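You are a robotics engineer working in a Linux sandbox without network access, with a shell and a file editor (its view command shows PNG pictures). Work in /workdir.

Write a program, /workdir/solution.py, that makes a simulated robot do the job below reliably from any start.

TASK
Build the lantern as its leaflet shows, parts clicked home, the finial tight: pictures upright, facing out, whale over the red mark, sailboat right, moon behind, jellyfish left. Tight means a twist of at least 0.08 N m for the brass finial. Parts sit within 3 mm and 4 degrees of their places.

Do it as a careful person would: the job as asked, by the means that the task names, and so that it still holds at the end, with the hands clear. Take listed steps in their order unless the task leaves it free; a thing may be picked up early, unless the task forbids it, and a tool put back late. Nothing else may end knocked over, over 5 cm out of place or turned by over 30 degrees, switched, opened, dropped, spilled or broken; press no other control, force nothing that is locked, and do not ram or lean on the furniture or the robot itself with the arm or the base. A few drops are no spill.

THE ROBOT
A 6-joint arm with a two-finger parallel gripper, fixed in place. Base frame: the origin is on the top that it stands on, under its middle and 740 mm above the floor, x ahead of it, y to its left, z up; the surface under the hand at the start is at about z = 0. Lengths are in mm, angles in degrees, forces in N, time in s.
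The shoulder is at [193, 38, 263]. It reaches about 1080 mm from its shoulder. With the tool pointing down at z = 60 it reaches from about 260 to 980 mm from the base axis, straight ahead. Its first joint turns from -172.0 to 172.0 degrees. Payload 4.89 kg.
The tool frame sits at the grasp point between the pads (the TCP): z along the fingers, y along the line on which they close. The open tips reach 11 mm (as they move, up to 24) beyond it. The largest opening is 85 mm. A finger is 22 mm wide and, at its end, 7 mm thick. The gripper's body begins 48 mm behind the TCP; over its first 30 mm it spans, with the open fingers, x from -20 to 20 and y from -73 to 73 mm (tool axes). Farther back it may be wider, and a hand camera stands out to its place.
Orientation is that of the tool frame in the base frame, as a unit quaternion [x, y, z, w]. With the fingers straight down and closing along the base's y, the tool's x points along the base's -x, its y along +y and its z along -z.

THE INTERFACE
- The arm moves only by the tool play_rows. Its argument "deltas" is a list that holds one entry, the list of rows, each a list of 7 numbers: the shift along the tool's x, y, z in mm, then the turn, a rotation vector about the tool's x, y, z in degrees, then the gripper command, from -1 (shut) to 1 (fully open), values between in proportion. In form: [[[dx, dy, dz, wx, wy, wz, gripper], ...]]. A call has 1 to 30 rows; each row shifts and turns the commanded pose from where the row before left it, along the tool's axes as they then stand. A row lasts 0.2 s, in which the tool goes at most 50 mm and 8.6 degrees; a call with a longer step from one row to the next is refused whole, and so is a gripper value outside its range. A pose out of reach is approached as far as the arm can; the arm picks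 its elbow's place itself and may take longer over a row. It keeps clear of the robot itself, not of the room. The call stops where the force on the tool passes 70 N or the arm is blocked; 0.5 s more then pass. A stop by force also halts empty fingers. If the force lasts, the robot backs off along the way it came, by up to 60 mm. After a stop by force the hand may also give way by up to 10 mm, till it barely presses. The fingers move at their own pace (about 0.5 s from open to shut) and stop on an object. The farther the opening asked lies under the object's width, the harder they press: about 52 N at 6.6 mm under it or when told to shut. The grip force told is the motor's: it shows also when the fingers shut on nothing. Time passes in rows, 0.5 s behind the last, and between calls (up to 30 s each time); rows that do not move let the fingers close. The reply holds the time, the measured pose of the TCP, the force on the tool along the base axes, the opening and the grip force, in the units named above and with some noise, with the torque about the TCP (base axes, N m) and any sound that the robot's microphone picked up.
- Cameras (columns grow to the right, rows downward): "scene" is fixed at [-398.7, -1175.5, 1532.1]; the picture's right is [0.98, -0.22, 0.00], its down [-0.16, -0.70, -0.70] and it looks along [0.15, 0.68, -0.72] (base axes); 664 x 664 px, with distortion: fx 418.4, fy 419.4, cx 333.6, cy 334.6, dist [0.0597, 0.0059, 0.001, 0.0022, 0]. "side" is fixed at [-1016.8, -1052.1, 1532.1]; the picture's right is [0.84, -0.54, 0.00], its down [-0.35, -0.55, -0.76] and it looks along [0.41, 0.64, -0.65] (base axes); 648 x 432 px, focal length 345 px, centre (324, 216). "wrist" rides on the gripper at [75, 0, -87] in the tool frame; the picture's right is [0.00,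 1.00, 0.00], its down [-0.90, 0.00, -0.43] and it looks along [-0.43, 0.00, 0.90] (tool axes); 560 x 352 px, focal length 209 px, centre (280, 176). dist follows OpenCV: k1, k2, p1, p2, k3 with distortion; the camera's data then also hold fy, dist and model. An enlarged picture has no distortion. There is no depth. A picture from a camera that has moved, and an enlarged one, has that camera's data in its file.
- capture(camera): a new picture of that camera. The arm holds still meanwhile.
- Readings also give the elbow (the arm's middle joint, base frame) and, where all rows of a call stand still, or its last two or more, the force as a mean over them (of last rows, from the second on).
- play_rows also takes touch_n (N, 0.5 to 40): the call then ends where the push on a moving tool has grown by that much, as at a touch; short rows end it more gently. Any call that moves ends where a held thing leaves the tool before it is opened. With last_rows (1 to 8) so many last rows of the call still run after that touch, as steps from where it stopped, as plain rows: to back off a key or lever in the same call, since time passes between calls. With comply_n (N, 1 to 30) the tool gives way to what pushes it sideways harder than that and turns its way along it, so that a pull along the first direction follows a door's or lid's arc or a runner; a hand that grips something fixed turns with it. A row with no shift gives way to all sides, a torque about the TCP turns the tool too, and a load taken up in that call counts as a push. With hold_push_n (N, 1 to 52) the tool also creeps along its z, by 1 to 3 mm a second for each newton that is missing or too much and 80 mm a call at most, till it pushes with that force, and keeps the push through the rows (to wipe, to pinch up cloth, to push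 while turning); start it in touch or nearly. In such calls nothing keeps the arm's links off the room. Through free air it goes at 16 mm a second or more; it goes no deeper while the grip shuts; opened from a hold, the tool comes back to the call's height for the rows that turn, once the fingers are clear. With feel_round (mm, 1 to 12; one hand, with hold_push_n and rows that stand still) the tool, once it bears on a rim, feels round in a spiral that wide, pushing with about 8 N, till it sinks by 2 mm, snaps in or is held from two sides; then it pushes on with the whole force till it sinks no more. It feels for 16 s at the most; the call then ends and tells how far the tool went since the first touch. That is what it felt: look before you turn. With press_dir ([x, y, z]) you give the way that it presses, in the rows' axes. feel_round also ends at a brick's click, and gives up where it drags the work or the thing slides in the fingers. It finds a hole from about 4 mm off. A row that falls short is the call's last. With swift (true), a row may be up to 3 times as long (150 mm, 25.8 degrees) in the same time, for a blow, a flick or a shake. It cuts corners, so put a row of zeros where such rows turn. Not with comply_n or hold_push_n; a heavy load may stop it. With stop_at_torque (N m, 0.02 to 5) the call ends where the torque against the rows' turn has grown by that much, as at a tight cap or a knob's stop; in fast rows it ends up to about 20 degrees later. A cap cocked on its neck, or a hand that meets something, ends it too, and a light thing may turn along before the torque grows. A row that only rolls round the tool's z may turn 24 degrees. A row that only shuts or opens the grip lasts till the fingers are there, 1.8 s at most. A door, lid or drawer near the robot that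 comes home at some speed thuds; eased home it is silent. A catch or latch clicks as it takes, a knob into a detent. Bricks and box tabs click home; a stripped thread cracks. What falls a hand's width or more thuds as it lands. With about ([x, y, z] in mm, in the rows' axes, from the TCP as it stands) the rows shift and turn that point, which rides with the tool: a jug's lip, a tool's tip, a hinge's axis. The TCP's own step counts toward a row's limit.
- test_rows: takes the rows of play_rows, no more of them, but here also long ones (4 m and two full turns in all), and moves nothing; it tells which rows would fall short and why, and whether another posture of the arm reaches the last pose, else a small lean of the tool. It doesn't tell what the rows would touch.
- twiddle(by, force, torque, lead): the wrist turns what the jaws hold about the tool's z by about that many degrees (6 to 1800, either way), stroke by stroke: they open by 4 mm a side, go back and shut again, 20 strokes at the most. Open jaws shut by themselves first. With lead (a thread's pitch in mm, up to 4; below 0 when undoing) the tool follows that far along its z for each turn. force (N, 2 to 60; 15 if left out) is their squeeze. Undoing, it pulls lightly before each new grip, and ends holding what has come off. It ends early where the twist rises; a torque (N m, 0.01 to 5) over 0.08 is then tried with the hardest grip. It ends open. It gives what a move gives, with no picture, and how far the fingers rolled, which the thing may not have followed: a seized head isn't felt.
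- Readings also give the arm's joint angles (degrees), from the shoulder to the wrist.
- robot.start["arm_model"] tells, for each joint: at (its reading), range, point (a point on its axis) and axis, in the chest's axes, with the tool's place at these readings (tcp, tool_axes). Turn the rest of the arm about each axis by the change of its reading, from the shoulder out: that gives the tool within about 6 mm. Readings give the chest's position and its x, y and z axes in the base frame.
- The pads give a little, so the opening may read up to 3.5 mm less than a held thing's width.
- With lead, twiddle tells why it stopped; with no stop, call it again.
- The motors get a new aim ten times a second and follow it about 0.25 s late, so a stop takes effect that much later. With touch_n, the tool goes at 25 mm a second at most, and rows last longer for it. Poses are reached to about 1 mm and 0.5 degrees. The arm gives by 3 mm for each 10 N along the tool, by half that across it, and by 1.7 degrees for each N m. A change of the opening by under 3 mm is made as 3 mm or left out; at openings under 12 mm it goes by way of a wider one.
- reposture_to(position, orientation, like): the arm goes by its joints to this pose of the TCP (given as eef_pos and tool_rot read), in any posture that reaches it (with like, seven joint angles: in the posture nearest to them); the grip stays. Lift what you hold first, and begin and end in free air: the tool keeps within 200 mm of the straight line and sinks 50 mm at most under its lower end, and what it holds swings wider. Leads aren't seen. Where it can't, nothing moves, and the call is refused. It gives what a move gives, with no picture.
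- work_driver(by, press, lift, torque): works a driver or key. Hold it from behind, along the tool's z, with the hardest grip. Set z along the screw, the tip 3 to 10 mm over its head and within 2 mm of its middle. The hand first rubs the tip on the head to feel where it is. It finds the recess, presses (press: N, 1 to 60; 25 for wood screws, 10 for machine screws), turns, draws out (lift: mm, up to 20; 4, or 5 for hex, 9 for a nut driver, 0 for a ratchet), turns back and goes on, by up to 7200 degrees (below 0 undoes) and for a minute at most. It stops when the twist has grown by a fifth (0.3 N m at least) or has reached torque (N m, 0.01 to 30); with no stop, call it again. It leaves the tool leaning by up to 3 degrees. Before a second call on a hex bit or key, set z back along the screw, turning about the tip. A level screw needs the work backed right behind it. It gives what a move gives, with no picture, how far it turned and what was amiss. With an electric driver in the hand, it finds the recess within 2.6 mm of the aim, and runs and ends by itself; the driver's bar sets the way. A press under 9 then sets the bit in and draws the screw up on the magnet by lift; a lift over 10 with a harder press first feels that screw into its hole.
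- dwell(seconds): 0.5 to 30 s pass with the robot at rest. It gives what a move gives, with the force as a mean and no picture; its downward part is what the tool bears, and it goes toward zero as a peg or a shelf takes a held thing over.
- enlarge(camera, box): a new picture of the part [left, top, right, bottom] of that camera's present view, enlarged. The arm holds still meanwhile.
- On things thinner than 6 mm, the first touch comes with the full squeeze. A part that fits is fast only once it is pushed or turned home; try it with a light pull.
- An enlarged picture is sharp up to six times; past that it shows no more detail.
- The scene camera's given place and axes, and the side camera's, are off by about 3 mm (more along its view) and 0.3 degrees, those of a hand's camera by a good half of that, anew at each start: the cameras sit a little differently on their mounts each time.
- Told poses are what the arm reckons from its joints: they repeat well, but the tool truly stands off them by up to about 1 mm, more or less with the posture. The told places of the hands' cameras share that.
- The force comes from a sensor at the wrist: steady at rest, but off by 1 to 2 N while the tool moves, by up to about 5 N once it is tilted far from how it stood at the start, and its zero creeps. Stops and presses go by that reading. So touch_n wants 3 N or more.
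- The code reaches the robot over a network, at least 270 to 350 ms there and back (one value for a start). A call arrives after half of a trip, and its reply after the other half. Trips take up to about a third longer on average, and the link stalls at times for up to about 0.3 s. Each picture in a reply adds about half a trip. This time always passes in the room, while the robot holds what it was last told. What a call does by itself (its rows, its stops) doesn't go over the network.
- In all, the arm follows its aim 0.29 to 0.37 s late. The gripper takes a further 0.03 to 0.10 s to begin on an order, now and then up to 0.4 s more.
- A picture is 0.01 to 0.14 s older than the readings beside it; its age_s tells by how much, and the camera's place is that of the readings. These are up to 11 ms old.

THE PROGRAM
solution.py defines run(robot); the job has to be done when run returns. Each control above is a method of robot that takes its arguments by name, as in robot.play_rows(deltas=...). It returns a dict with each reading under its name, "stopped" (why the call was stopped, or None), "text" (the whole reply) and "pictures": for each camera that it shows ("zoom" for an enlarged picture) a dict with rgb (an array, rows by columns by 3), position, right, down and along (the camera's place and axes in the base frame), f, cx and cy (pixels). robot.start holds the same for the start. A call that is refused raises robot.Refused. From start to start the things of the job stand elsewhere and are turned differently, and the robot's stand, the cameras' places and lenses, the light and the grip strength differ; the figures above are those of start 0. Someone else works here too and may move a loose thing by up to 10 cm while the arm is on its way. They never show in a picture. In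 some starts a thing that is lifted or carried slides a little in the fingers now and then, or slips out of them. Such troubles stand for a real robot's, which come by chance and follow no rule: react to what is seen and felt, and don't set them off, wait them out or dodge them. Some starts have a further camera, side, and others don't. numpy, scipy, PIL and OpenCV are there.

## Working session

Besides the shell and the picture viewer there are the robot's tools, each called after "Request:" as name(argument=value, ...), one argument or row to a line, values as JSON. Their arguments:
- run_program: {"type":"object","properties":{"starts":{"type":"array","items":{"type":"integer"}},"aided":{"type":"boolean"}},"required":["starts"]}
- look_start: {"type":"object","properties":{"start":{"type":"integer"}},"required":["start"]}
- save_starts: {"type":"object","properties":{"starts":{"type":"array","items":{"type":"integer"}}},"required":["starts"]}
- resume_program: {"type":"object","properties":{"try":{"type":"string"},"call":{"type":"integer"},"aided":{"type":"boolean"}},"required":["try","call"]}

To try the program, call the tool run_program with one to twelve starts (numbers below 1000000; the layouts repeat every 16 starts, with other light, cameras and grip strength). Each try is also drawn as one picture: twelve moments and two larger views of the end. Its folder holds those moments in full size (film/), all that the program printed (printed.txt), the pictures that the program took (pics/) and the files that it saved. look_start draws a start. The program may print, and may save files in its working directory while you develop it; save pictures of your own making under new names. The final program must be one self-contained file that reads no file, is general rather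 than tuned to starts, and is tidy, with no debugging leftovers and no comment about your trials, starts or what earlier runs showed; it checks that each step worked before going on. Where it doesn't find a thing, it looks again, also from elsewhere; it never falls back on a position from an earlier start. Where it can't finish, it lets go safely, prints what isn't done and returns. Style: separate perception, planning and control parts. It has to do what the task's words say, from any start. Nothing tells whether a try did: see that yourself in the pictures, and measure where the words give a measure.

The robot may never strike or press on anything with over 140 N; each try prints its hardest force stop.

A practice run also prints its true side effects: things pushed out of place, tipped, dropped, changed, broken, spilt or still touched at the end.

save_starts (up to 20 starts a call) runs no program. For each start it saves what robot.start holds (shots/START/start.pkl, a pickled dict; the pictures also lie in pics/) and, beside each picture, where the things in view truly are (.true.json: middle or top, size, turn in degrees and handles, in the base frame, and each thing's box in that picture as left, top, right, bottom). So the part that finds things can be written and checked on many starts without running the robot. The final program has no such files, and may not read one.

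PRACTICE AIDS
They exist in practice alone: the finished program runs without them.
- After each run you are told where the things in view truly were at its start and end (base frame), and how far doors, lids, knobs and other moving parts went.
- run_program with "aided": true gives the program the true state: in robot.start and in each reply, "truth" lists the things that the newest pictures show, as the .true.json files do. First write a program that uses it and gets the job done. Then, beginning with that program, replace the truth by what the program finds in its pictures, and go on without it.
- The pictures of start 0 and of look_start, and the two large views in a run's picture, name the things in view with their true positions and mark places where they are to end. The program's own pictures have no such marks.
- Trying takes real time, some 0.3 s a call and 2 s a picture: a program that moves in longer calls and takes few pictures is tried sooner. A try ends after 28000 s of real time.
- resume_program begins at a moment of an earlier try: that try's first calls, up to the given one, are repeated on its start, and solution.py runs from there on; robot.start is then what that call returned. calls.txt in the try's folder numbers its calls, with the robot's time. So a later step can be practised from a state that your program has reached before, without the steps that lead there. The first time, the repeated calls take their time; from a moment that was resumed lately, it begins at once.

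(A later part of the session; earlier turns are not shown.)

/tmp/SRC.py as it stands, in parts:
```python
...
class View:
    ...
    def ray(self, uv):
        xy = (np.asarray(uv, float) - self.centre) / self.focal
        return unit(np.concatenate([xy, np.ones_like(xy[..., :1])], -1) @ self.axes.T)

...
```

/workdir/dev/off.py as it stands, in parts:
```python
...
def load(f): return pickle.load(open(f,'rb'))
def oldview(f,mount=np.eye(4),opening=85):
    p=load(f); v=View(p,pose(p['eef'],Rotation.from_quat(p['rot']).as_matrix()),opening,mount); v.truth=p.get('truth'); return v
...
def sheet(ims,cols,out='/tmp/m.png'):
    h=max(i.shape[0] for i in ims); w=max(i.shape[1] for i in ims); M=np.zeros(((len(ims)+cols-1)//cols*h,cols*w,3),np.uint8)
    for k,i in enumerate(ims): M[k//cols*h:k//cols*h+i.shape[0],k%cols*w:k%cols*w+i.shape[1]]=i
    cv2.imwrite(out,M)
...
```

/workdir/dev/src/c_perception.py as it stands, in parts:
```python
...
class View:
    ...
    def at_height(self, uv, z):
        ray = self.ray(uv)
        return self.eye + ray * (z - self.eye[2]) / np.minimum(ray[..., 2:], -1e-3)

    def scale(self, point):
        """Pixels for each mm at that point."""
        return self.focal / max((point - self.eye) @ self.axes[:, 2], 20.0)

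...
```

View /workdir/start0/pics/000_scene.png

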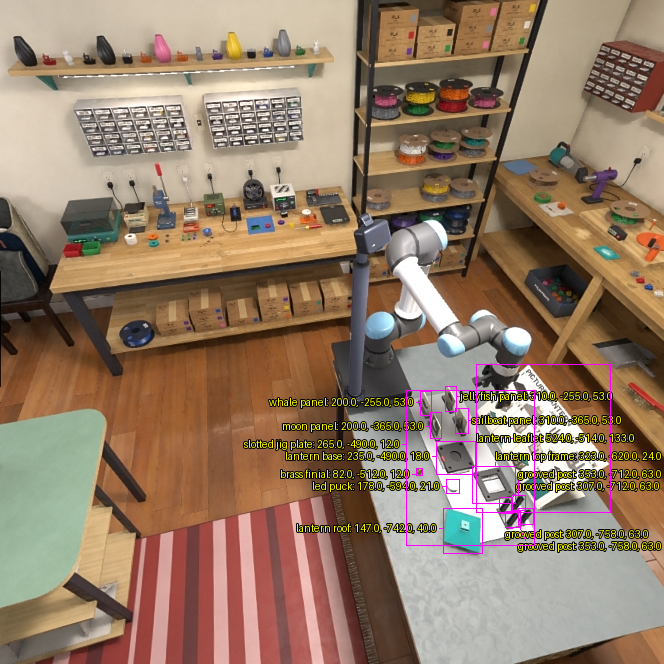

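```bash
cd /workdir; ls runs/003_start0 runs/007_start3 runs/009_start1 shots/3 shots/3/pics; cat solution.py | sed -n '95,200p'; cat shots/3/pics/000_wrist.true.json | head -c 2500
```

```text
runs/003_start0:
base0.pkl
base0.png
base0_w.pkl
base0_w.png
base0t.pkl
base0t.png
base0t_w.pkl
base0t_w.png
base1.pkl
base1.png
base1_w.pkl
base1_w.png
base2.pkl
base2.png
base2_w.pkl
base2_w.png
calls.txt
film
film.png
fin0.pkl
fin0.png
fin0_w.pkl
fin0_w.png
fin0t.pkl
fin0t.png
fin0t_w.pkl
fin0t_w.png
frame0.pkl
frame0.png
frame0_w.pkl
frame0_w.png
frame0t.pkl
frame0t.png
frame0t_w.pkl
frame0t_w.png
frame1.pkl
frame1.png
frame1_w.pkl
frame1_w.png
pan0.pkl
pan0.png
pan0_w.pkl
pan0_w.png
pan1.pkl
pan1.png
pan1_w.pkl
pan1_w.png
pan2.pkl
pan2.png
pan2_w.pkl
pan2_w.png
pics
post0.pkl
post0.png
post0_w.pkl
post0_w.png
post0bot.pkl
post0bot.png
post0bot_w.pkl
post0bot_w.png
post0t.pkl
post0t.png
post0t_w.pkl
post0t_w.png
post0top.pkl
post0top.png
post0top_w.pkl
post0top_w.png
printed.txt
puck0.pkl
puck0.png
puck0_w.pkl
puck0_w.png
puck0t.pkl
puck0t.png
puck0t_w.pkl
puck0t_w.png
roof0.pkl
roof0.png
roof0_w.pkl
roof0_w.png
roof0t.pkl
roof0t.png
roof0t_w.pkl
roof0t_w.png
roof0top.pkl
roof0top.png
roof0top_w.pkl
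roof0top_w.png
solution.py

runs/007_start3:
base0.pkl
base0.png
base0_w.pkl
base0_w.png
base180.pkl
base180.png
base180_w.pkl
base180_w.png
base90.pkl
base90.png
base90_w.pkl
base90_w.png
calls.txt
film
film.png
finial120.pkl
finial120.png
finial120z.pkl
finial120z.png
finial200.pkl
finial200.png
framea.pkl
framea.png
frameb.pkl
frameb.png
jellya.pkl
jellya.png
jellyb.pkl
jellyb.png
log.txt
moona.pkl
moona.png
moonb.pkl
moonb.png
pics
post0a.pkl
post0a.png
post0b.pkl
post0b.png
post1a.pkl
post1a.png
post1b.pkl
post1b.png
post2a.pkl
post2a.png
post2b.pkl
post2b.png
post3a.pkl
post3a.png
post3b.pkl
post3b.png
printed.txt
puck130.pkl
puck130.png
puck200.pkl
puck200.png
roof120.pkl
roof120.png
roof120z.pkl
roof120z.png
roof200.pkl
roof200.png
saila.pkl
saila.png
sailb.pkl
sailb.png
solution.py
sv0.pkl
sv0.png
sv1.pkl
sv1.png
sv2.pkl
sv2.png
sv3.pkl
sv3.png
whalea.pkl
whalea.png
whaleb.pkl
whaleb.png

runs/009_start1:
calls.txt
film
film.png
lant.pkl
lant.png
lant_scene.pkl
lant_scene.png
lant_w.pkl
lant_w.png
log.txt
pics
printed.txt
rack.pkl
rack.png
rack2.pkl
rack2.png
rack2_w.pkl
rack2_w.png
rack_w.pkl
rack_w.png
slots.pkl
slots.png
slots2.pkl
slots2.png
slots2_w.pkl
slots2_w.png
slots_w.pkl
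slots_w.png
solution.py

shots/3:
pics
start.pkl

shots/3/pics:
000_scene.json
000_scene.png
000_scene.true.json
000_side.json
000_side.png
000_side.true.json
000_wrist.json
000_wrist.png
000_wrist.true.json
    for i in range(14):
        r = a.go(a.p + [0, 0, -d])
        if 'heard' in r['text'] or r['ft_force'][2] > fmax:
            brief(tag, r); 
            if r['ft_force'][2] > fmax or 'snap' in r['text']: break
    else: brief(tag + ' none', r)

def press(a, tag, fmax):
    for i in range(24):
        F = np.array(a.last['ft_force'])
        r = a.go(a.p + [F[0] * .12, F[1] * .12 + .5, -min(3, max(1, (fmax + 2 - F[2]) * .3))])
        if 'heard' in r['text']: brief(tag, r); truth(a, 'frame'); truth(a, 'roof')
        if r['ft_force'][2] > fmax or r['stopped']: break
    brief(tag + ' end', r); truth(a, 'frame')
def run(robot):
    a = Arm(robot)
    a.go([164, -622, 230], down(0)); a.go([235, -490, 230]); grip(a, 0)
    for c in [(276, -457), (194, -457), (194, -524), (276, -524)]:
        a.go([*c, 165]); brief('touch', a.go([*c, 140], step=2, touch_n=5)); press(a, 'corner', 62); a.go([*c, 165], step=10)
    a.go([235, -446, 165]); grip(a, 36); a.go([235, -446, 141]); grip(a, 0); brief('pull', a.go(a.p + [0, 0, 4])); truth(a, 'frame'); truth(a, 'base'); a.go(a.p + [0, 0, -4]); grip(a, 36); a.go([235, -446, 230])
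    grip(a, 42); a.go([210, -722, 230]); a.go([210, -722, 72]); grip(a, 0); a.go([210, -722, 220]); a.go([235.5, -490.5, 220]); a.go([235.5, -490.5, 195])
    brief('touch', a.go([235.5, -490.5, 170], step=1.5, touch_n=5)); truth(a, 'roof'); press(a, 'roof', 64); truth(a, 'roof')
    a.go([235.5, -490.5, a.last['eef_pos'][2]]); 
    for i in range(3):
        brief('pull', a.go(a.p + [0, 0, 1.5])); truth(a, 'roof'); truth(a, 'frame'); truth(a, 'base')
    a.go(a.p + [0, 0, -4.5]); grip(a, 50); a.go([235.5, -490.5, 260]); grip(a, 85)
    look(a, 'slots', [255, -310, 20], 0, 330, size=190); look(a, 'slots2', [255, -310, 20], -90, 330, size=190)
    look(a, 'rack', [325, -680, 20], 0, 330, size=160); look(a, 'rack2', [325, -680, 20], -90, 330, size=210)
    look(a, 'lant', [235, -490, 120], 0, 260, pitch=25, size=160)
    sc = robot.capture(camera='scene')['pictures']['scene']; u, v = proj(sc, [235, -490, 100])[0]; a.zoom('lant_scene', [u - 56, v - 56, u + 56, v + 56], 'scene')
{"time_s": 0.0, "things": [{"name": "whale panel", "centre": [200.0, -255.0, 53.0], "size": [75.0, 3.0, 88.0], "yaw": -90.0, "tilt": 0, "foot_top_z": [9.0, 97.0]}, {"name": "sailboat panel", "centre": [310.0, -365.0, 53.0], "size": [75.0, 3.0, 88.0], "yaw": -90.0, "tilt": 0, "foot_top_z": [9.0, 97.0], "box": [149, 34, 221, 45]}, {"name": "moon panel", "centre": [200.0, -365.0, 53.0], "size": [75.0, 3.0, 88.0], "yaw": -90.0, "tilt": 0, "foot_top_z": [9.0, 97.0]}, {"name": "jellyfish panel", "centre": [310.0, -255.0, 53.0], "size": [75.0, 3.0, 88.0], "yaw": -90.0, "tilt": 0, "foot_top_z": [9.0, 97.0], "box": [233, 34, 290, 45]}, {"name": "lantern top frame", "centre": [323.0, -620.0, 24.0], "size": [108.0, 108.0, 9.0], "yaw": -90.0, "tilt": 0, "foot_top_z": [19.0, 28.0], "box": [0, 11, 92, 88]}, {"name":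 "led puck", "centre": [138.0, -487.0, 19.0], "size": [42.0, 42.0, 23.0], "yaw": 164.0, "tilt": 25, "foot_top_z": [-3.0, 40.0]}, {"name": "grooved post", "centre": [307.0, -712.0, 63.0], "size": [14.0, 14.0, 106.0], "yaw": -90.0, "tilt": 0, "foot_top_z": [10.0, 116.0]}, {"name": "grooved post", "centre": [307.0, -758.0, 63.0], "size": [14.0, 14.0, 106.0], "yaw": -90.0, "tilt": 0, "foot_top_z": [10.0, 116.0]}, {"name": "grooved post", "centre": [353.0, -712.0, 63.0], "size": [14.0, 14.0, 106.0], "yaw": -90.0, "tilt": 0, "foot_top_z": [10.0, 116.0], "box": [0, 68, 9, 77]}, {"name": "grooved post", "centre": [353.0, -758.0, 63.0], "size": [14.0, 14.0, 106.0], "yaw": -90.0, "tilt": 0, "foot_top_z": [10.0, 116.0]}, {"name": "lantern roof", "centre": [140.0, -803.0, 38.0], "size": [114.0, 114.0, 62.0], "yaw": -121.0, "tilt": 14, "foot_top_z": [-6.0, 81.0]}, {"name": "brass finial", "centre": [127.0, -570.0, 11.0], "size": [22.0, 22.0, 24.0], "yaw": 93.0, "tilt": 85, "foot_top_z": [-4.0, 26.0]}, {"name": "lantern leaflet", "centre": [534.0, -531.0, 133.0], "size": [420.0, 193.0, 265.0], "yaw": -99.0, "tilt": 0, "foot_top_z": [0.0, 265.0], "box": [0, 104, 242, 314]}]}
```

```bash
cd /workdir/dev; python3 mont.py /tmp/m.png 3 1 ../runs/007_start3/sv{0,1,2,3}.png ../runs/007_start4/sv{0,1,2,3}.png ../runs/007_start11/sv{0,1,2,3}.png; cat mont.py; sed -n '/^def run/,$p' ../runs/007_start3/solution.py
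```

```text
import sys,cv2,numpy as np
out,cols=sys.argv[1],int(sys.argv[2]); sc=float(sys.argv[3]); fs=sys.argv[4:]
ims=[cv2.imread(f) for f in fs]
ims=[cv2.resize(i,None,fx=sc,fy=sc,interpolation=cv2.INTER_CUBIC if sc>=1 else cv2.INTER_AREA) for i in ims]
h=max(i.shape[0] for i in ims); w=max(i.shape[1] for i in ims)
rows=(len(ims)+cols-1)//cols
M=np.zeros((rows*h,cols*w,3),np.uint8)
for k,(i,f) in enumerate(zip(ims,fs)):
    i=i.copy(); t=f.split('/')[-1][:-4]
    if len({g.split('/')[-2] for g in fs if '/' in g})>1: t=f.split('/')[-2]+' '+t
    cv2.putText(i,t,(4,14),0,0.45,(0,0,0),3); cv2.putText(i,t,(4,14),0,0.45,(0,255,255),1)
    M[k//cols*h:k//cols*h+i.shape[0],k%cols*w:k%cols*w+i.shape[1]]=i
cv2.imwrite(out,M)
def run(robot):
    a = Arm(Spy(robot))
    a.go([a.p[0], a.p[1], 450]); snap(a, 'sv0')
    a.go([200, -500, 450], down(0)); snap(a, 'sv1')
    for yaw in (0, -90, -180):
        look(a, f'base{-yaw}', [235, -490, 27], yaw, 270, size=170)
    a.go([200, -500, 260], down(0)); snap(a, 'sv2')
    a.go([170, -700, 260], down(0)); snap(a, 'sv3')
    t = T(a, 'puck', tag='first'); c = t['centre']
    a.go([c[0], c[1], 200]); snap(a, 'puck200'); a.go([c[0], c[1], 130]); snap(a, 'puck130'); t = T(a, 'puck', tag='second')
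    if t['tilt'] == 0 and t['centre'][1] < -560:
        c = t['centre']; grip(a, 62); a.go([c[0], c[1], 130]); a.go([c[0], c[1], c[2] + 22]); t = T(a, 'puck', tag='third'); grip(a, 0)
        a.go([c[0], c[1], 100]); a.go([235, -490, 100]); servo(a, [235, -490, 66]); T(a, 'puck', tag='carried')
        if a.last['opening'] > 30:
            brief('touch', a.go(a.p + [0, 0, -24], step=2, touch_n=5)); press(a, 'puck')
        grip(a, 60)
    a.go([a.p[0], a.p[1], 240])
    for k, (src, d) in enumerate(zip([(307, -712), (353, -712), (307, -758), (353, -758)], [(41, 41), (-41, 41), (41, -41), (-41, -41)])):
        dst = np.array([235, -490]) + d
        a.g = gr(28); a.go([*src, 170]); servo(a, [*src, 108]); grip(a, 0); snap(a, f'post{k}a'); a.go([*src, 240]); a.go([*dst, 240]); servo(a, [*dst, 135]); snap(a, f'post{k}b'); T(a, 'post', [*dst, 90], 'carried')
        if a.last['opening'] > 10:
            brief('touch', a.go(a.p + [0, 0, -24], step=2, touch_n=5)); press(a, 'post')
        grip(a, 30); a.go([*dst, 170])
    for name, src, d, yaw in [('whale', (200, -255), (-41, 0), -90), ('sail', (310, -365), (0, -41), 0), ('moon', (200, -365), (41, 0), 90), ('jelly', (310, -255), (0, 41), -180)]:
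        a.go([a.p[0], a.p[1], 200]); a.g = gr(20); a.go([*src, 200], down(0)) if name == 'jelly' else 0; a.go([*src, 180], down(-90)); servo(a, [*src, 100])
        grip(a, 0); snap(a, name + 'a'); a.go([*src, 240]); b = T(a, 'base'); dst = np.array(b['centre'][:2] if b else [235, -490]) + d
        a.go([*dst, 240], down((yaw - 90) / 2)); a.go([*dst, 228], down(yaw)); servo(a, [*dst, 222]); snap(a, name + 'b'); T(a, name, tag='carried')
        if a.last['opening'] > 1.5:
            for dx in (0, 1, -1, 2, -2):
                if dx: servo(a, np.array([*dst, 222]) + a.R[:, 0] * dx)
                if not brief('touch', a.go(a.p + [0, 0, -25], step=2.5, touch_n=6))['stopped']: break
            else: return
            brief('touch', a.go([a.p[0], a.p[1], 108], step=5, touch_n=8))
        grip(a, 20); a.go([*dst, 180])
    a.go([235, -490, 200], down(0)); a.g = gr(36)
    a.go([323, -576, 200]); servo(a, [323, -576, 43]); grip(a, 0); snap(a, 'framea'); a.go([323, -576, 170]); b = T(a, 'base'); c = np.array(b['centre'][:2] if b else [235, -490])
    a.go([c[0], c[1] + 44, 170]); servo(a, [c[0], c[1] + 44, 155]); snap(a, 'frameb'); T(a, 'frame', tag='carried')
    if a.last['opening'] > 10:
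        brief('touch', a.go(a.p + [0, 0, -24], step=2, touch_n=5)); press(a, 'frame', 30); T(a, 'frame', tag='set'); grip(a, 40); a.go([c[0], c[1] + 44, 170]); a.g = gr(72); a.go([*c, 150])
        brief('touch', a.go([*c, 130], step=2, touch_n=5)); press(a, 'frame both', 60); T(a, 'frame', tag='pressed')
    a.go([*c, 200])
    for n in ('roof', 'finial'):
        t = T(a, n, tag='first')
        if t is None: continue
        c = t['centre']; a.g = 1; a.go([c[0], c[1], 200]); snap(a, n + '200'); a.go([c[0], c[1], 120]); snap(a, n + '120'); a.zoom(n + '120z', [180, 40, 380, 200]); T(a, n, tag='second'); a.go([c[0], c[1], 200])
```

View /tmp/m.png

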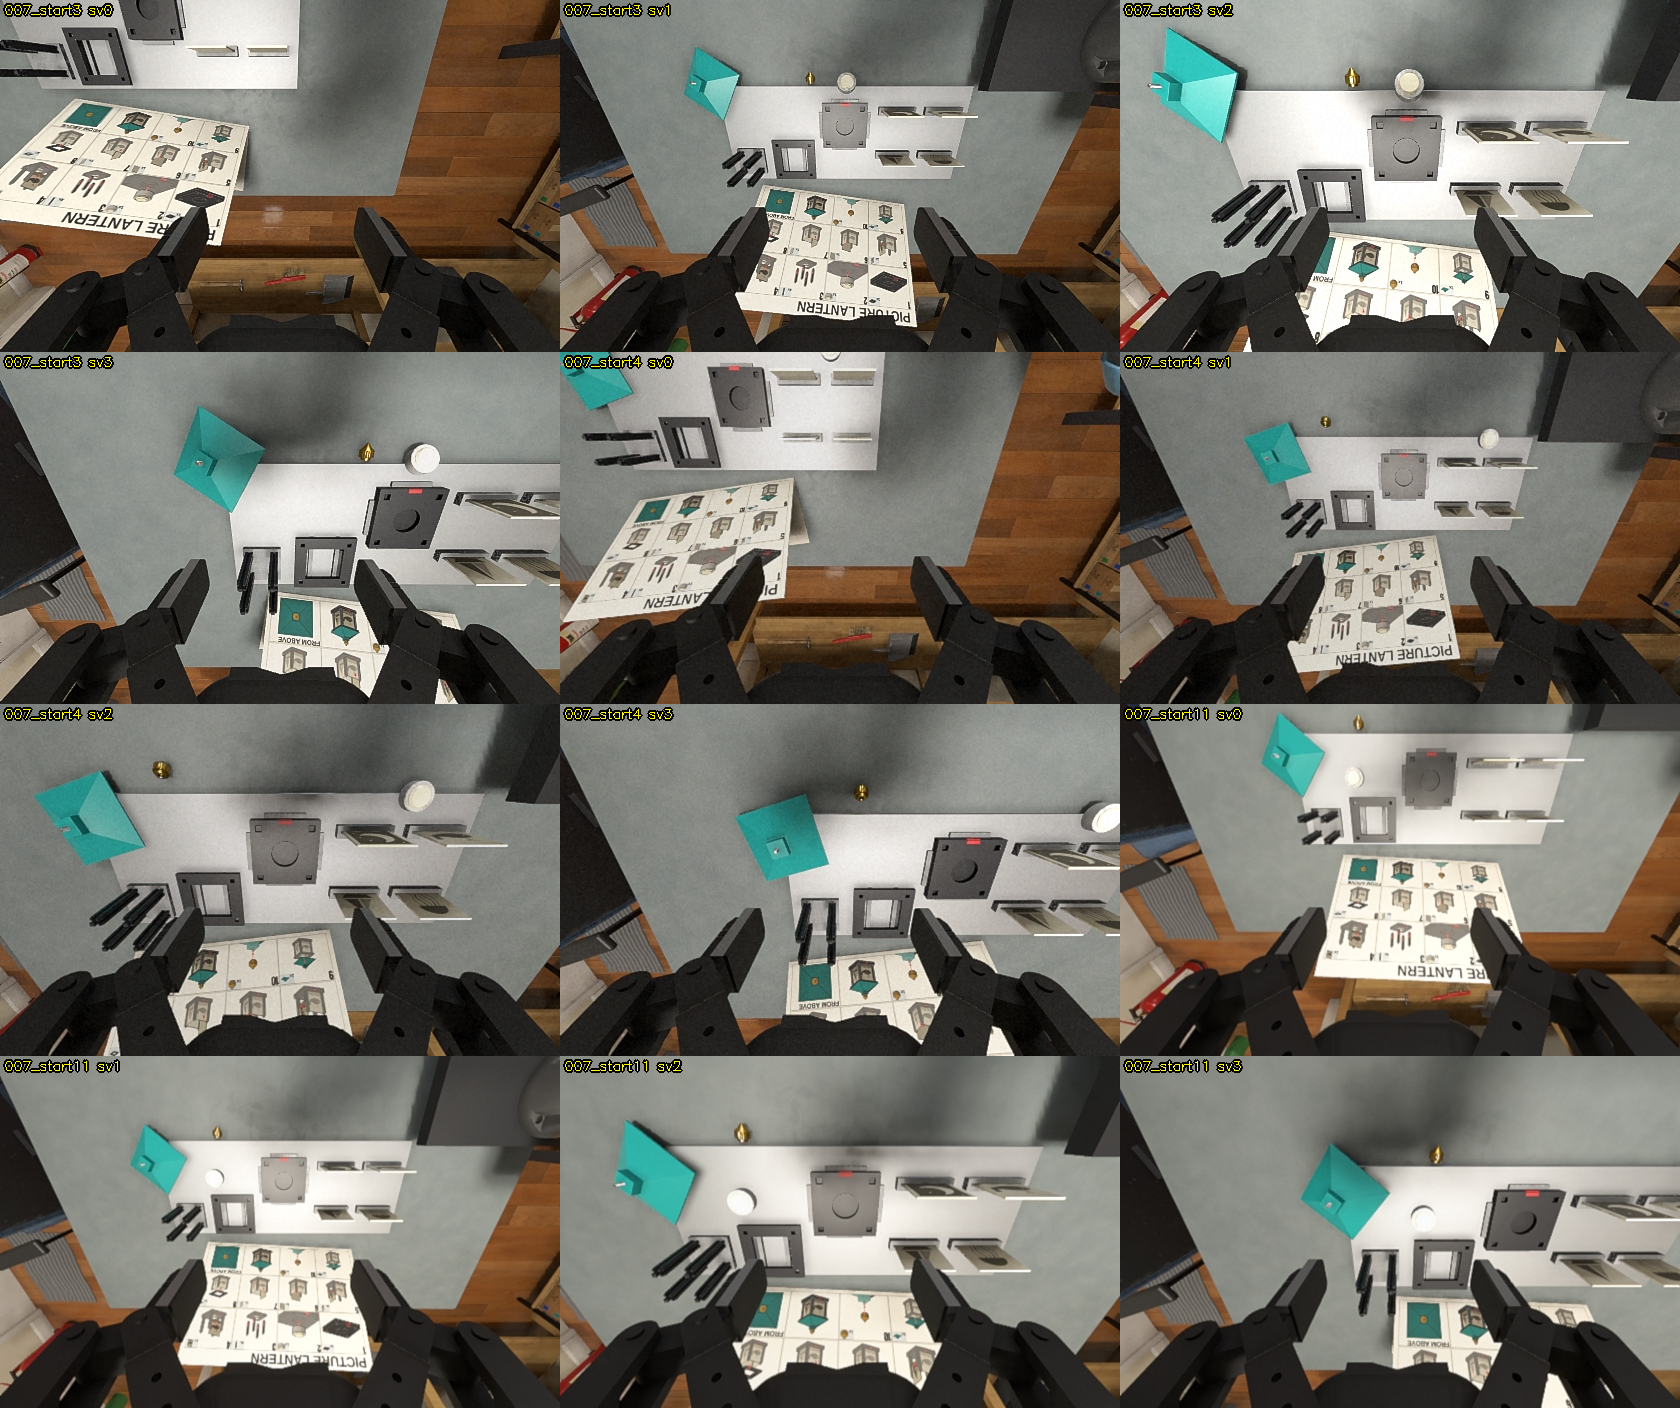

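```bash
cd /workdir/dev; python3 - <<'E'
import pickle,json,numpy as np
s=pickle.load(open('../shots/0/start.pkl','rb'))
print(s.keys()); print(s['arm_model']); print({k:v for k,v in s['pictures']['wrist'].items() if k!='rgb'})
for i in range(16):
    t=json.load(open(f'../shots/{i}/pics/000_scene.true.json'))['things']
    s=pickle.load(open(f'../shots/{i}/start.pkl','rb'))
    l=[x for x in t if 'leaflet' in x['name']]
    print(i,s['eef_pos'],s['tool_rot'],s['joint angles'][0],[(x['centre'],x['yaw']) for x in l])
E
python3 mont.py /tmp/m.png 3 1 ../runs/003_start0/{pan0,pan1,pan2,fin0t,puck0t,roof0t}.png ../runs/007_start{3,4,6}/finial120z.png
```

```text
dict_keys(['stopped', 'text', 'clock', 'eef_pos', 'tool_rot', 'ft_force', 'torque', 'opening', 'gripper_force', 'joint angles', 'elbow', 'chest position', 'chest axes', 'pictures', 'arm_model'])
{'at': [-73.9, 3.33, 0.0, 103.87, 107.22, 89.98, -73.9], 'range': [[-170.0, 170.0], [-95.0, 112.0], [0.0, 0.0], [2.0, 164.0], [-66.0, 273.0], [-170.0, 170.0], [-175.0, 175.0]], 'point': [[60.0, 0.0, 0.0], [192.6, 38.3, 0.0], [192.6, 38.3, 0.0], [73.6, -21.8, 424.3], [177.4, -381.5, 308.4], [299.5, -346.3, 308.4], [327.2, -442.4, 208.4]], 'axis': [[0.0, 0.0, 1.0], [0.9608, 0.2774, 0.0], [0.0, 0.0, 0.0], [0.9608, 0.2774, 0.0], [-0.9608, -0.2774, 0.0], [-0.2774, 0.9608, -0.0002], [0.0004, -0.0001, -1.0]], 'slides': [False, False, False, False, False, False, False], 'tcp': [327.3, -442.4, 66.4], 'tool_axes': [[-1.0, -0.0001, -0.0004], [-0.0001, 1.0, -0.0001], [0.0004, -0.0001, -1.0]]}
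{'position': array([ 253. , -441.6,  417.2]), 'right': array([ 4.e-04,  1.e+00, -9.e-04]), 'down': array([0.9024, 0.    , 0.4308]), 'along': array([ 0.4308, -0.001 , -0.9024]), 'f': 208.6, 'cx': 280.0, 'cy': 176.0, 'age_s': 0.02}
0 [327.5, -442.3, 329.2] [0.0, 1.0, 0.0, 0.0] -73.9 [([524.0, -514.0, 133.0], -87.0)]
1 [-142.6, -762.5, 308.2] [0.0, 1.0, 0.0, 0.0] -114.7 []
2 [-198.9, -750.4, 228.4] [-0.001, 1.0, 0.0, 0.0] -118.8 []
3 [434.0, -228.7, 335.4] [0.0, 1.0, 0.0, 0.0] -49.3 [([534.0, -531.0, 133.0], -99.0)]
4 [363.4, -280.7, 301.1] [-0.001, 1.0, -0.001, 0.0] -61.7 [([529.0, -590.0, 133.0], -82.0)]
5 [308.4, -513.9, 316.7] [-0.001, 1.0, 0.001, 0.001] -77.9 [([513.0, -439.0, 133.0], -87.0)]
6 [445.2, -129.5, 302.6] [0.0, 1.0, 0.0, 0.0] -37.8 [([557.0, -449.0, 133.0], -88.0)]
7 [-205.1, -748.7, 229.2] [-0.001, 1.0, -0.001, -0.001] -119.2 []
8 [319.8, -327.8, 257.7] [-0.001, 1.0, -0.004, -0.001] -70.2 [([563.0, -478.0, 133.0], -89.0)]
9 [-190.1, -752.3, 285.8] [-0.001, 1.0, 0.0, 0.0] -118.1 []
10 [66.5, -510.9, 275.7] [0.0, 1.0, 0.0, 0.0] -104.5 []
11 [307.2, -557.9, 294.1] [0.0, 1.0, 0.001, 0.001] -78.8 [([523.0, -504.0, 133.0], -93.0)]
12 [298.8, -329.7, 277.6] [0.0, 1.0, 0.0, 0.0] -73.3 [([548.0, -434.0, 133.0], -92.0)]
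13 [490.8, -284.0, 349.6] [0.0, 1.0, 0.0, -0.001] -48.4 [([555.0, -514.0, 133.0], -88.0)]
14 [109.9, -500.3, 293.8] [0.0, 1.0, 0.0, 0.0] -99.8 []
15 [336.2, -356.5, 316.7] [-0.002, 1.0, -0.001, -0.002] -69.4 [([521.0, -436.0, 133.0], -96.0)]
```

View /tmp/m.png

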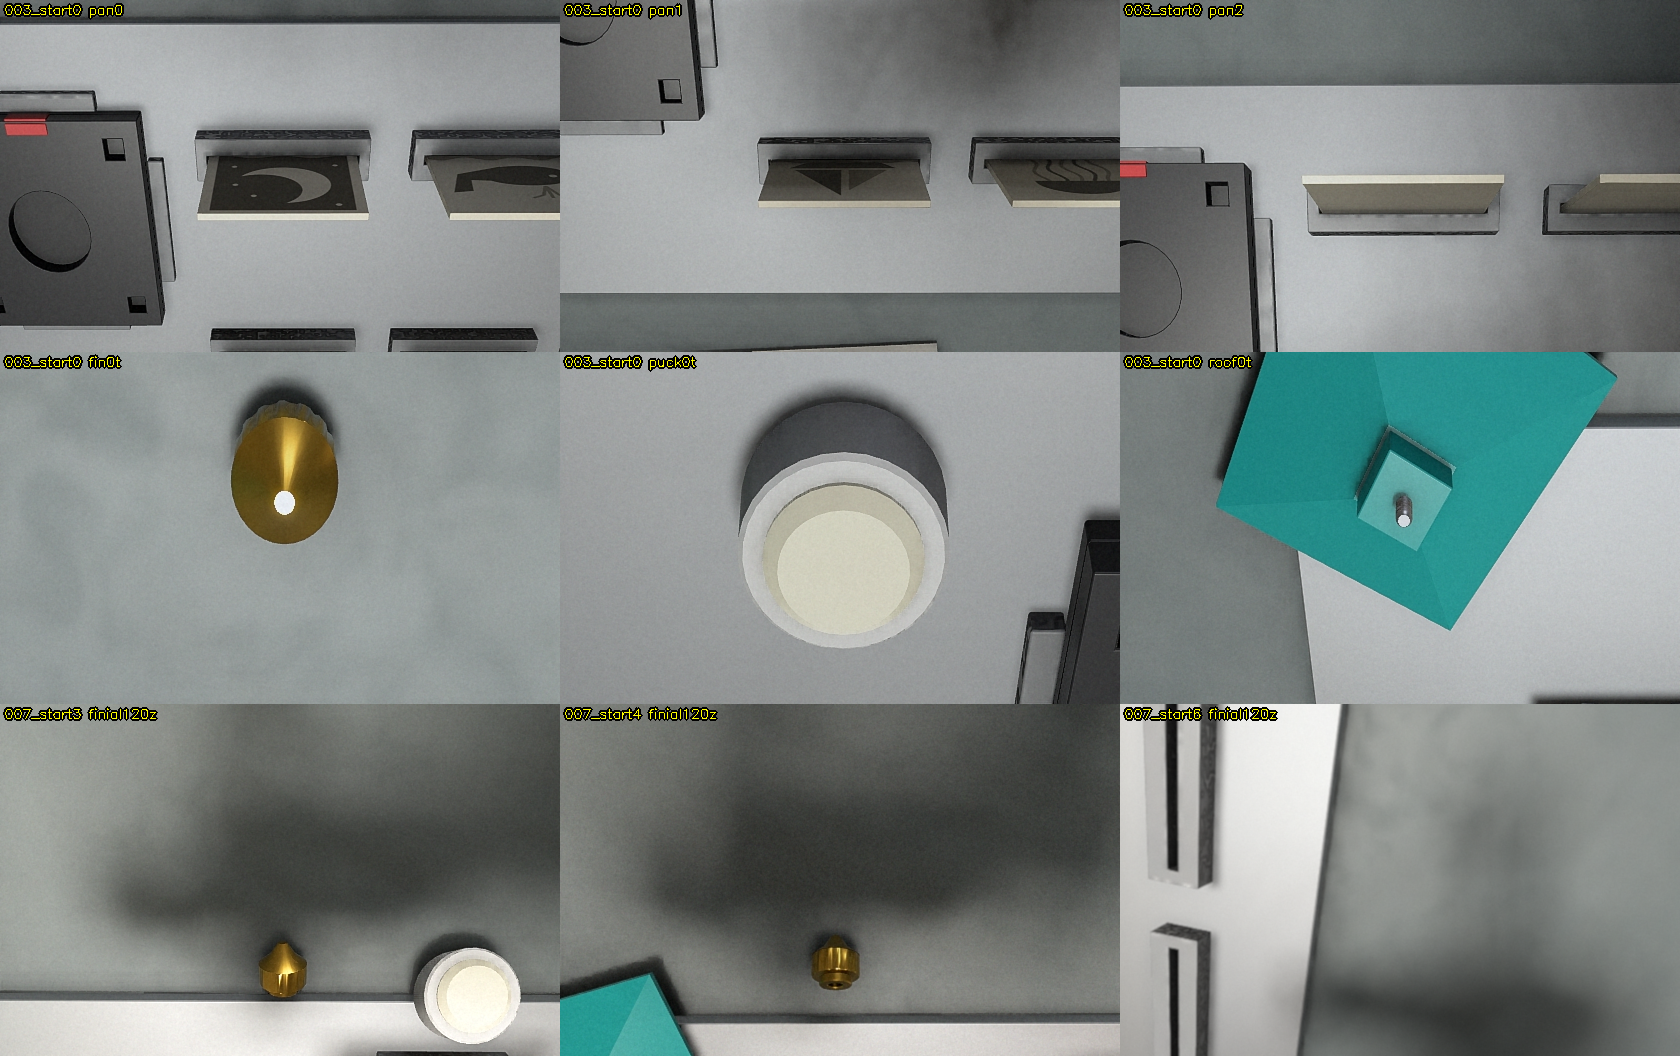

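```bash
cd /workdir/dev; cat > /tmp/a.py <<'E'
exec(open('/workdir/dev/off.py').read())
ims=[]
for s,c in ((3,(283,265)),(4,(275,258))):
    im=cv2.imread(f'/workdir/runs/007_start{s}/finial120z.png')[c[1]-45:c[1]+45,c[0]-45:c[0]+45]
    ims.append(cv2.resize((255*(im/255.)**.7).astype(np.uint8),None,fx=6,fy=6,interpolation=cv2.INTER_CUBIC))
    v=oldview(f'/workdir/runs/007_start{s}/finial120z.pkl'); print(v.scale(v.at_height(np.array(c),11)), v.ray(np.array(c)))
im=cv2.imread('/workdir/runs/003_start0/fin0.png'); ims.append(cv2.resize(im[:,104:456],(540,540)))
sheet(ims,3)
E
python3 /tmp/a.py; ls ../runs/002_start0 ../runs/004_start0 ../runs/005_start0 ../runs/006_start0 | grep -v pkl | tr '\n' ' '
```

```text
2.179953201688622 [ 0.36468467  0.0041218  -0.93112196]
2.1918088222398207 [ 0.34699491 -0.00710197 -0.93784012]
../runs/002_start0: calls.txt film film.png leaf.png leaf2.png leaf2_0.png leaf2_1.png leaf2_2.png leaf2_3.png leaf_a.png pics printed.txt scene_leaf.png side_leaf.png solution.py  ../runs/004_start0: calls.txt closed.png film film.png pics post_grip.png post_held.png post_heldz.png post_in.png post_over.png post_overz.png post_pre.png printed.txt puck_grip.png puck_in.png puck_over.png puck_pre.png solution.py  ../runs/005_start0: calls.txt film film.png frame_held.png frame_on.png frame_on_w.png frame_over.png frame_pre.png jelly_held.png jelly_over.png jelly_overz.png jelly_pre.png log.txt moon_held.png moon_over.png moon_overz.png moon_pre.png panels.png panels_w.png pics posts.png posts_t.png posts_t_w.png posts_w.png printed.txt sail_held.png sail_over.png sail_overz.png sail_pre.png solution.py whale_held.png whale_over.png whale_overz.png whale_pre.png  ../runs/006_start0: calls.txt film film.png fin_above.png fin_abovez.png fin_done.png fin_held.png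 fin_on.png fin_over.png fin_pre.png log.txt pics printed.txt roof_above.png roof_held.png roof_on.png roof_on_w.png roof_over.png roof_pre.png roof_scene.png solution.py 
```

View /tmp/m.png

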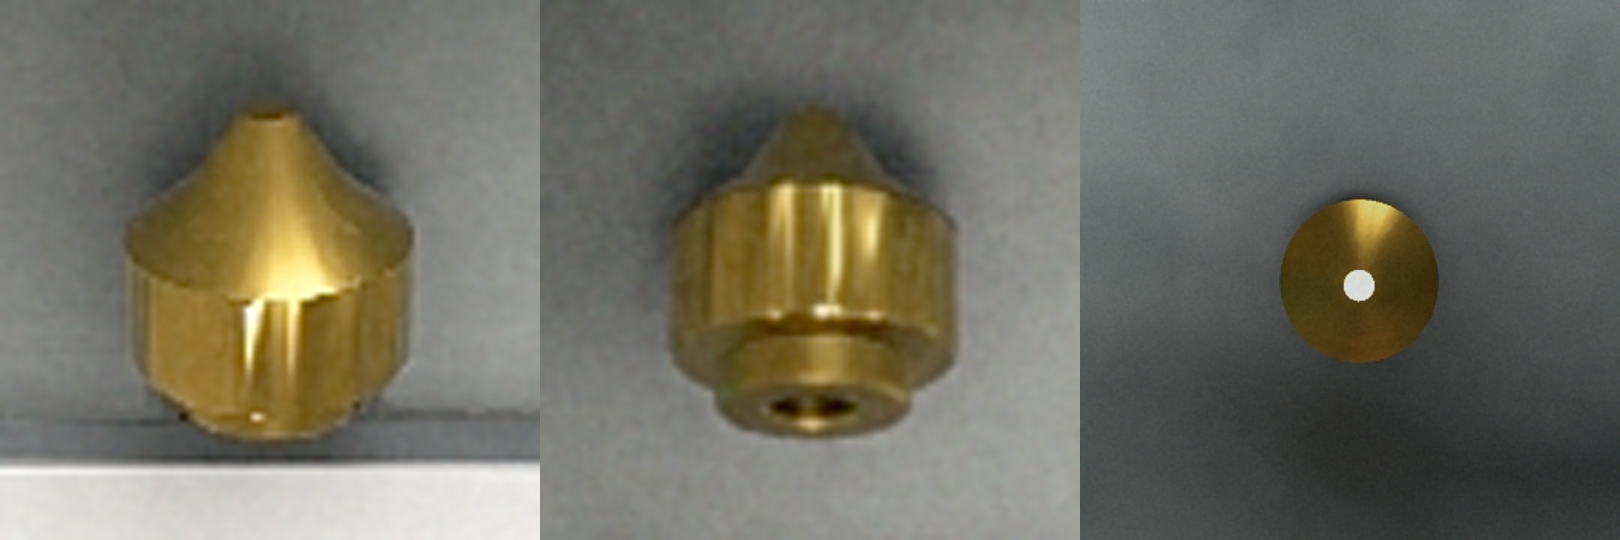

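```bash
cd /workdir/dev; tail -22 ../runs/006_start0/log.txt | cut -c1-420; sed -n '/^def run/,$p' ../runs/006_start0/solution.py | tail -14; python3 - <<'E'
import pickle,numpy as np
for i in range(16):
    s=pickle.load(open(f'../shots/{i}/start.pkl','rb')); m=s['arm_model']; P=np.array(m['point']); n=np.array(m['axis'][1])
    print(i,s['chest position'],P[0],round((m['tcp']-P[0])@n,1),round(P[5][2]-m['tcp'][2],1),np.linalg.norm(P[3]-P[1]).round(1),np.linalg.norm(P[4]-P[3]).round(1),list(s['pictures']),s['pictures']['wrist']['f'],s['pictures']['wrist']['rgb'].shape)
E
```

```text
slope [147.0, -742.4, 67.9] F [0.0, 0.3, 0.7] T [-0.06, 0.02, 0.01] o 30.0 0.2 stopped in row 24: the force on the tool
at [147.2, -740.6, 71.7] F [0.2, 0.0, -0.3] T [0.01, 0.04, 0.02] o 42.0 0.0 
grip [147.2, -740.6, 72.1] F [-0.2, 0.8, 1.2] T [-0.01, 0.0, 0.01] o 26.0 52.1 
   truth lantern roof [148.0, -741.0, 187.0] -119.0 0 [156.0, 218.0]
touch [235.1, -490.1, 182.6] F [0.3, 0.4, 1.0] T [-0.06, 0.05, 0.03] o 26.0 51.5 stopped in row 12: the force on the tool
   truth lantern roof [236.0, -490.0, 150.0] -90.0 0 [119.0, 181.0]
roof [235.4, -491.0, 180.9] F [-1.9, 10.4, 47.1] T [0.32, 0.04, 0.0] o 26.0 52.2  heard: snap
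   truth lantern roof [236.0, -491.0, 149.0] -90.0 0 [118.0, 180.0]
   truth lantern roof [236.0, -491.0, 149.0] -90.0 0 [118.0, 180.0]
grip [82.9, -511.1, 26.2] F [0.0, 0.4, -0.1] T [-0.01, 0.0, 0.01] o 21.6 51.8 
   truth brass finial [82.0, -511.0, 225.0] 79.0 0 [213.0, 237.0]
touch [236.1, -491.2, 205.0] F [0.2, 0.2, 0.7] T [-0.03, -0.02, 0.01] o 21.6 51.7 stopped in row 13: the force on the tool
   truth brass finial [235.0, -491.0, 191.0] 79.0 0 [179.0, 203.0]
twiddle [236.3, -490.4, 203.9] F [0.1, 0.3, 0.3] T [-0.03, 0.02, 0.0] o 32.5 0.0  fingers rolled: 720.0 strokes: 5
531.1 [1.0, -0.003, -0.001, 0.005] {'stopped': None, 'clock': 531.1, 'eef_pos': [236.3, -490.4, 203.9], 'tool_rot': [1.0, -0.003, -0.001, 0.005], 'ft_force': [0.1, 0.3, 0.3], 'mean force': [0.08, 0.41, 0.01], 'torque': [-0.03, 0.02, 0.0], 'opening': 32.5, 'gripper_force': 0.0, 'joint angles': [-85.1, 11.8, 0.0, 114.9, 127.3, 90.1, 95.2], 'elbow': [73.9, -86.1, 679.0], 'chest position': [-0.1, 0.0, 263.1], 'chest axes
   truth brass finial [237.0, -490.0, 186.0] 77.0 0 [174.0, 198.0]
twiddle [235.7, -490.1, 203.1] F [0.0, 0.0, -0.1] T [0.0, -0.01, -0.01] o 31.9 0.1  fingers rolled: 720.0 strokes: 5
579.9 [1.0, 0.001, -0.006, 0.003] {'stopped': None, 'clock': 579.9, 'eef_pos': [235.7, -490.1, 203.1], 'tool_rot': [1.0, 0.001, -0.006, 0.003], 'ft_force': [0.0, 0.0, -0.1], 'mean force': [-0.01, 0.18, -0.23], 'torque': [0.0, -0.01, -0.01], 'opening': 31.9, 'gripper_force': 0.1, 'joint angles': [-84.8, 12.0, 0.0, 114.6, 126.8, 90.8, 95.1], 'elbow': [74.9, -87.9, 679.0], 'chest position': [-0.1, 0.0, 263.1], 'chest ax
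   truth brass finial [236.0, -490.0, 184.0] 77.0 0 [172.0, 196.0]
twiddle [236.9, -489.7, 203.2] F [-0.2, -0.1, -0.2] T [0.03, -0.02, 0.0] o 31.9 0.2  fingers rolled: 720.0 strokes: 5
628.3 [1.0, -0.002, -0.006, -0.004] {'stopped': None, 'clock': 628.3, 'eef_pos': [236.9, -489.7, 203.2], 'tool_rot': [1.0, -0.002, -0.006, -0.004], 'ft_force': [-0.2, -0.1, -0.2], 'mean force': [-0.29, -0.04, -0.15], 'torque': [0.03, -0.02, 0.0], 'opening': 31.9, 'gripper_force': 0.2, 'joint angles': [-84.7, 12.3, 0.0, 114.1, 125.8, 90.6, 95.4], 'elbow': [74.9, -89.0, 677.9], 'chest position': [-0.1, 0.0, 263.1], 'ch
   truth brass finial [236.0, -490.0, 182.0] 73.0 0 [170.0, 194.0]
    grip(a, 0); a.go([147, -742, 105]); brief('stud top', a.go([147, -742, 85], step=2, touch_n=4)); a.go([147, -742, 110]); 
    grip(a, 12); brief('boss top', a.go([147, -742, 70], step=2, touch_n=4)); a.go([147, -742, 110]);
    grip(a, 30); brief('slope', a.go([147, -742, 60], step=2, touch_n=4)); a.go(a.p + [0, 0, 10]); grip(a, 42)
    brief('at', a.go([147, -742, 72])); a.shot('roof_pre'); brief('grip', grip(a, 0)); a.go([147, -742, 220]); a.shot('roof_held'); truth(a, 'roof')
    a.go([235.5, -491, 220], down(0)); r = robot.capture(camera='scene'); u, v = proj(r['pictures']['scene'], [235, -491, 150])[0]; a.zoom('roof_scene', [u - 55, v - 55, u + 55, v + 55], 'scene')
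    a.go([235.5, -491, 195]); a.shot('roof_over'); brief('touch', a.go([235.5, -491, 170], step=1.5, touch_n=5)); truth(a, 'roof'); push(a, 'roof', 52); truth(a, 'roof')
    grip(a, 45); a.go([235.5, -491, 240]); truth(a, 'roof')
    look(a, 'roof_on', [235, -490, 150], 0, 200, size=140)
    a.go([82, -512, 240], down(0)); a.go([82, -512, 60]); a.shot('fin_above'); a.zoom('fin_abovez', [233, 150, 327, 209]); a.go([82, -512, 27]); a.shot('fin_pre'); brief('grip', grip(a, 0)); a.go([82, -512, 240]); a.zoom('fin_held', [233, 180, 327, 239]); truth(a, 'fin')
    a.go([235.5, -491, 240]); a.go([235.5, -491, 215]); a.zoom('fin_over', [233, 170, 327, 229]);
    brief('touch', a.go([235.5, -491, 190], step=1, touch_n=4)); truth(a, 'fin'); a.zoom('fin_on', [233, 170, 327, 229])
    for i in range(3):
        r = robot.twiddle(by=720, force=15, torque=0.12, lead=1.0); a.last = r; brief('twiddle', r); log(r['clock'], r['tool_rot'], {k: v for k, v in r.items() if k not in ('text', 'truth', 'pictures')}); truth(a, 'fin')
    a.zoom('fin_done', [233, 170, 327, 229])
0 [-0.1, 0.0, 263.1] [60.  0.  0.] 134.1 242.0 444.8 391.9 ['scene', 'wrist', 'side'] 208.6 (352, 560, 3)
1 [0.2, -0.1, 263.1] [60.  0.  0.] 134.1 242.0 444.8 391.9 ['scene', 'wrist', 'side'] 208.6 (352, 560, 3)
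2 [0.0, 0.1, 263.1] [60.  0.  0.] 133.9 241.9 444.8 392.0 ['scene', 'wrist', 'side'] 208.6 (352, 560, 3)
3 [0.0, -0.0, 263.0] [60.  0.  0.] 134.2 242.0 444.8 392.1 ['scene', 'wrist', 'side'] 208.6 (352, 560, 3)
4 [-0.0, -0.0, 263.0] [60.  0.  0.] 134.0 241.9 444.8 392.0 ['scene', 'wrist', 'side'] 208.6 (352, 560, 3)
5 [0.0, -0.0, 263.0] [60.  0.  0.] 134.6 242.1 444.8 392.1 ['scene', 'wrist', 'side'] 208.6 (352, 560, 3)
6 [0.1, -0.0, 263.0] [60.  0.  0.] 134.0 242.0 444.7 392.0 ['scene', 'wrist', 'side'] 208.6 (352, 560, 3)
7 [-0.1, -0.0, 263.1] [60.  0.  0.] 134.0 241.8 444.7 392.0 ['scene', 'wrist', 'side'] 208.6 (352, 560, 3)
8 [0.1, -0.0, 262.9] [60.  0.  0.] 132.9 241.4 444.8 392.0 ['scene', 'wrist', 'side'] 208.6 (352, 560, 3)
9 [0.2, -0.1, 262.9] [60.  0.  0.] 133.9 242.0 444.8 392.0 ['scene', 'wrist', 'side'] 208.6 (352, 560, 3)
10 [-0.2, -0.2, 263.1] [60.  0.  0.] 134.0 242.0 444.7 392.0 ['scene', 'wrist', 'side'] 208.6 (352, 560, 3)
11 [-0.0, -0.0, 263.1] [60.  0.  0.] 134.5 242.1 444.7 392.0 ['scene', 'wrist', 'side'] 208.6 (352, 560, 3)
12 [0.0, -0.1, 262.9] [60.  0.  0.] 134.1 242.0 444.8 391.9 ['scene', 'wrist', 'side'] 208.6 (352, 560, 3)
13 [-0.1, -0.0, 262.9] [60.  0.  0.] 133.7 242.3 444.7 391.9 ['scene', 'wrist', 'side'] 208.6 (352, 560, 3)
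14 [0.0, -0.0, 263.0] [60.  0.  0.] 134.2 242.0 444.8 392.1 ['scene', 'wrist', 'side'] 208.6 (352, 560, 3)
15 [0.1, -0.1, 263.0] [60.  0.  0.] 133.1 242.0 444.7 391.9 ['scene', 'wrist', 'side'] 208.6 (352, 560, 3)
```

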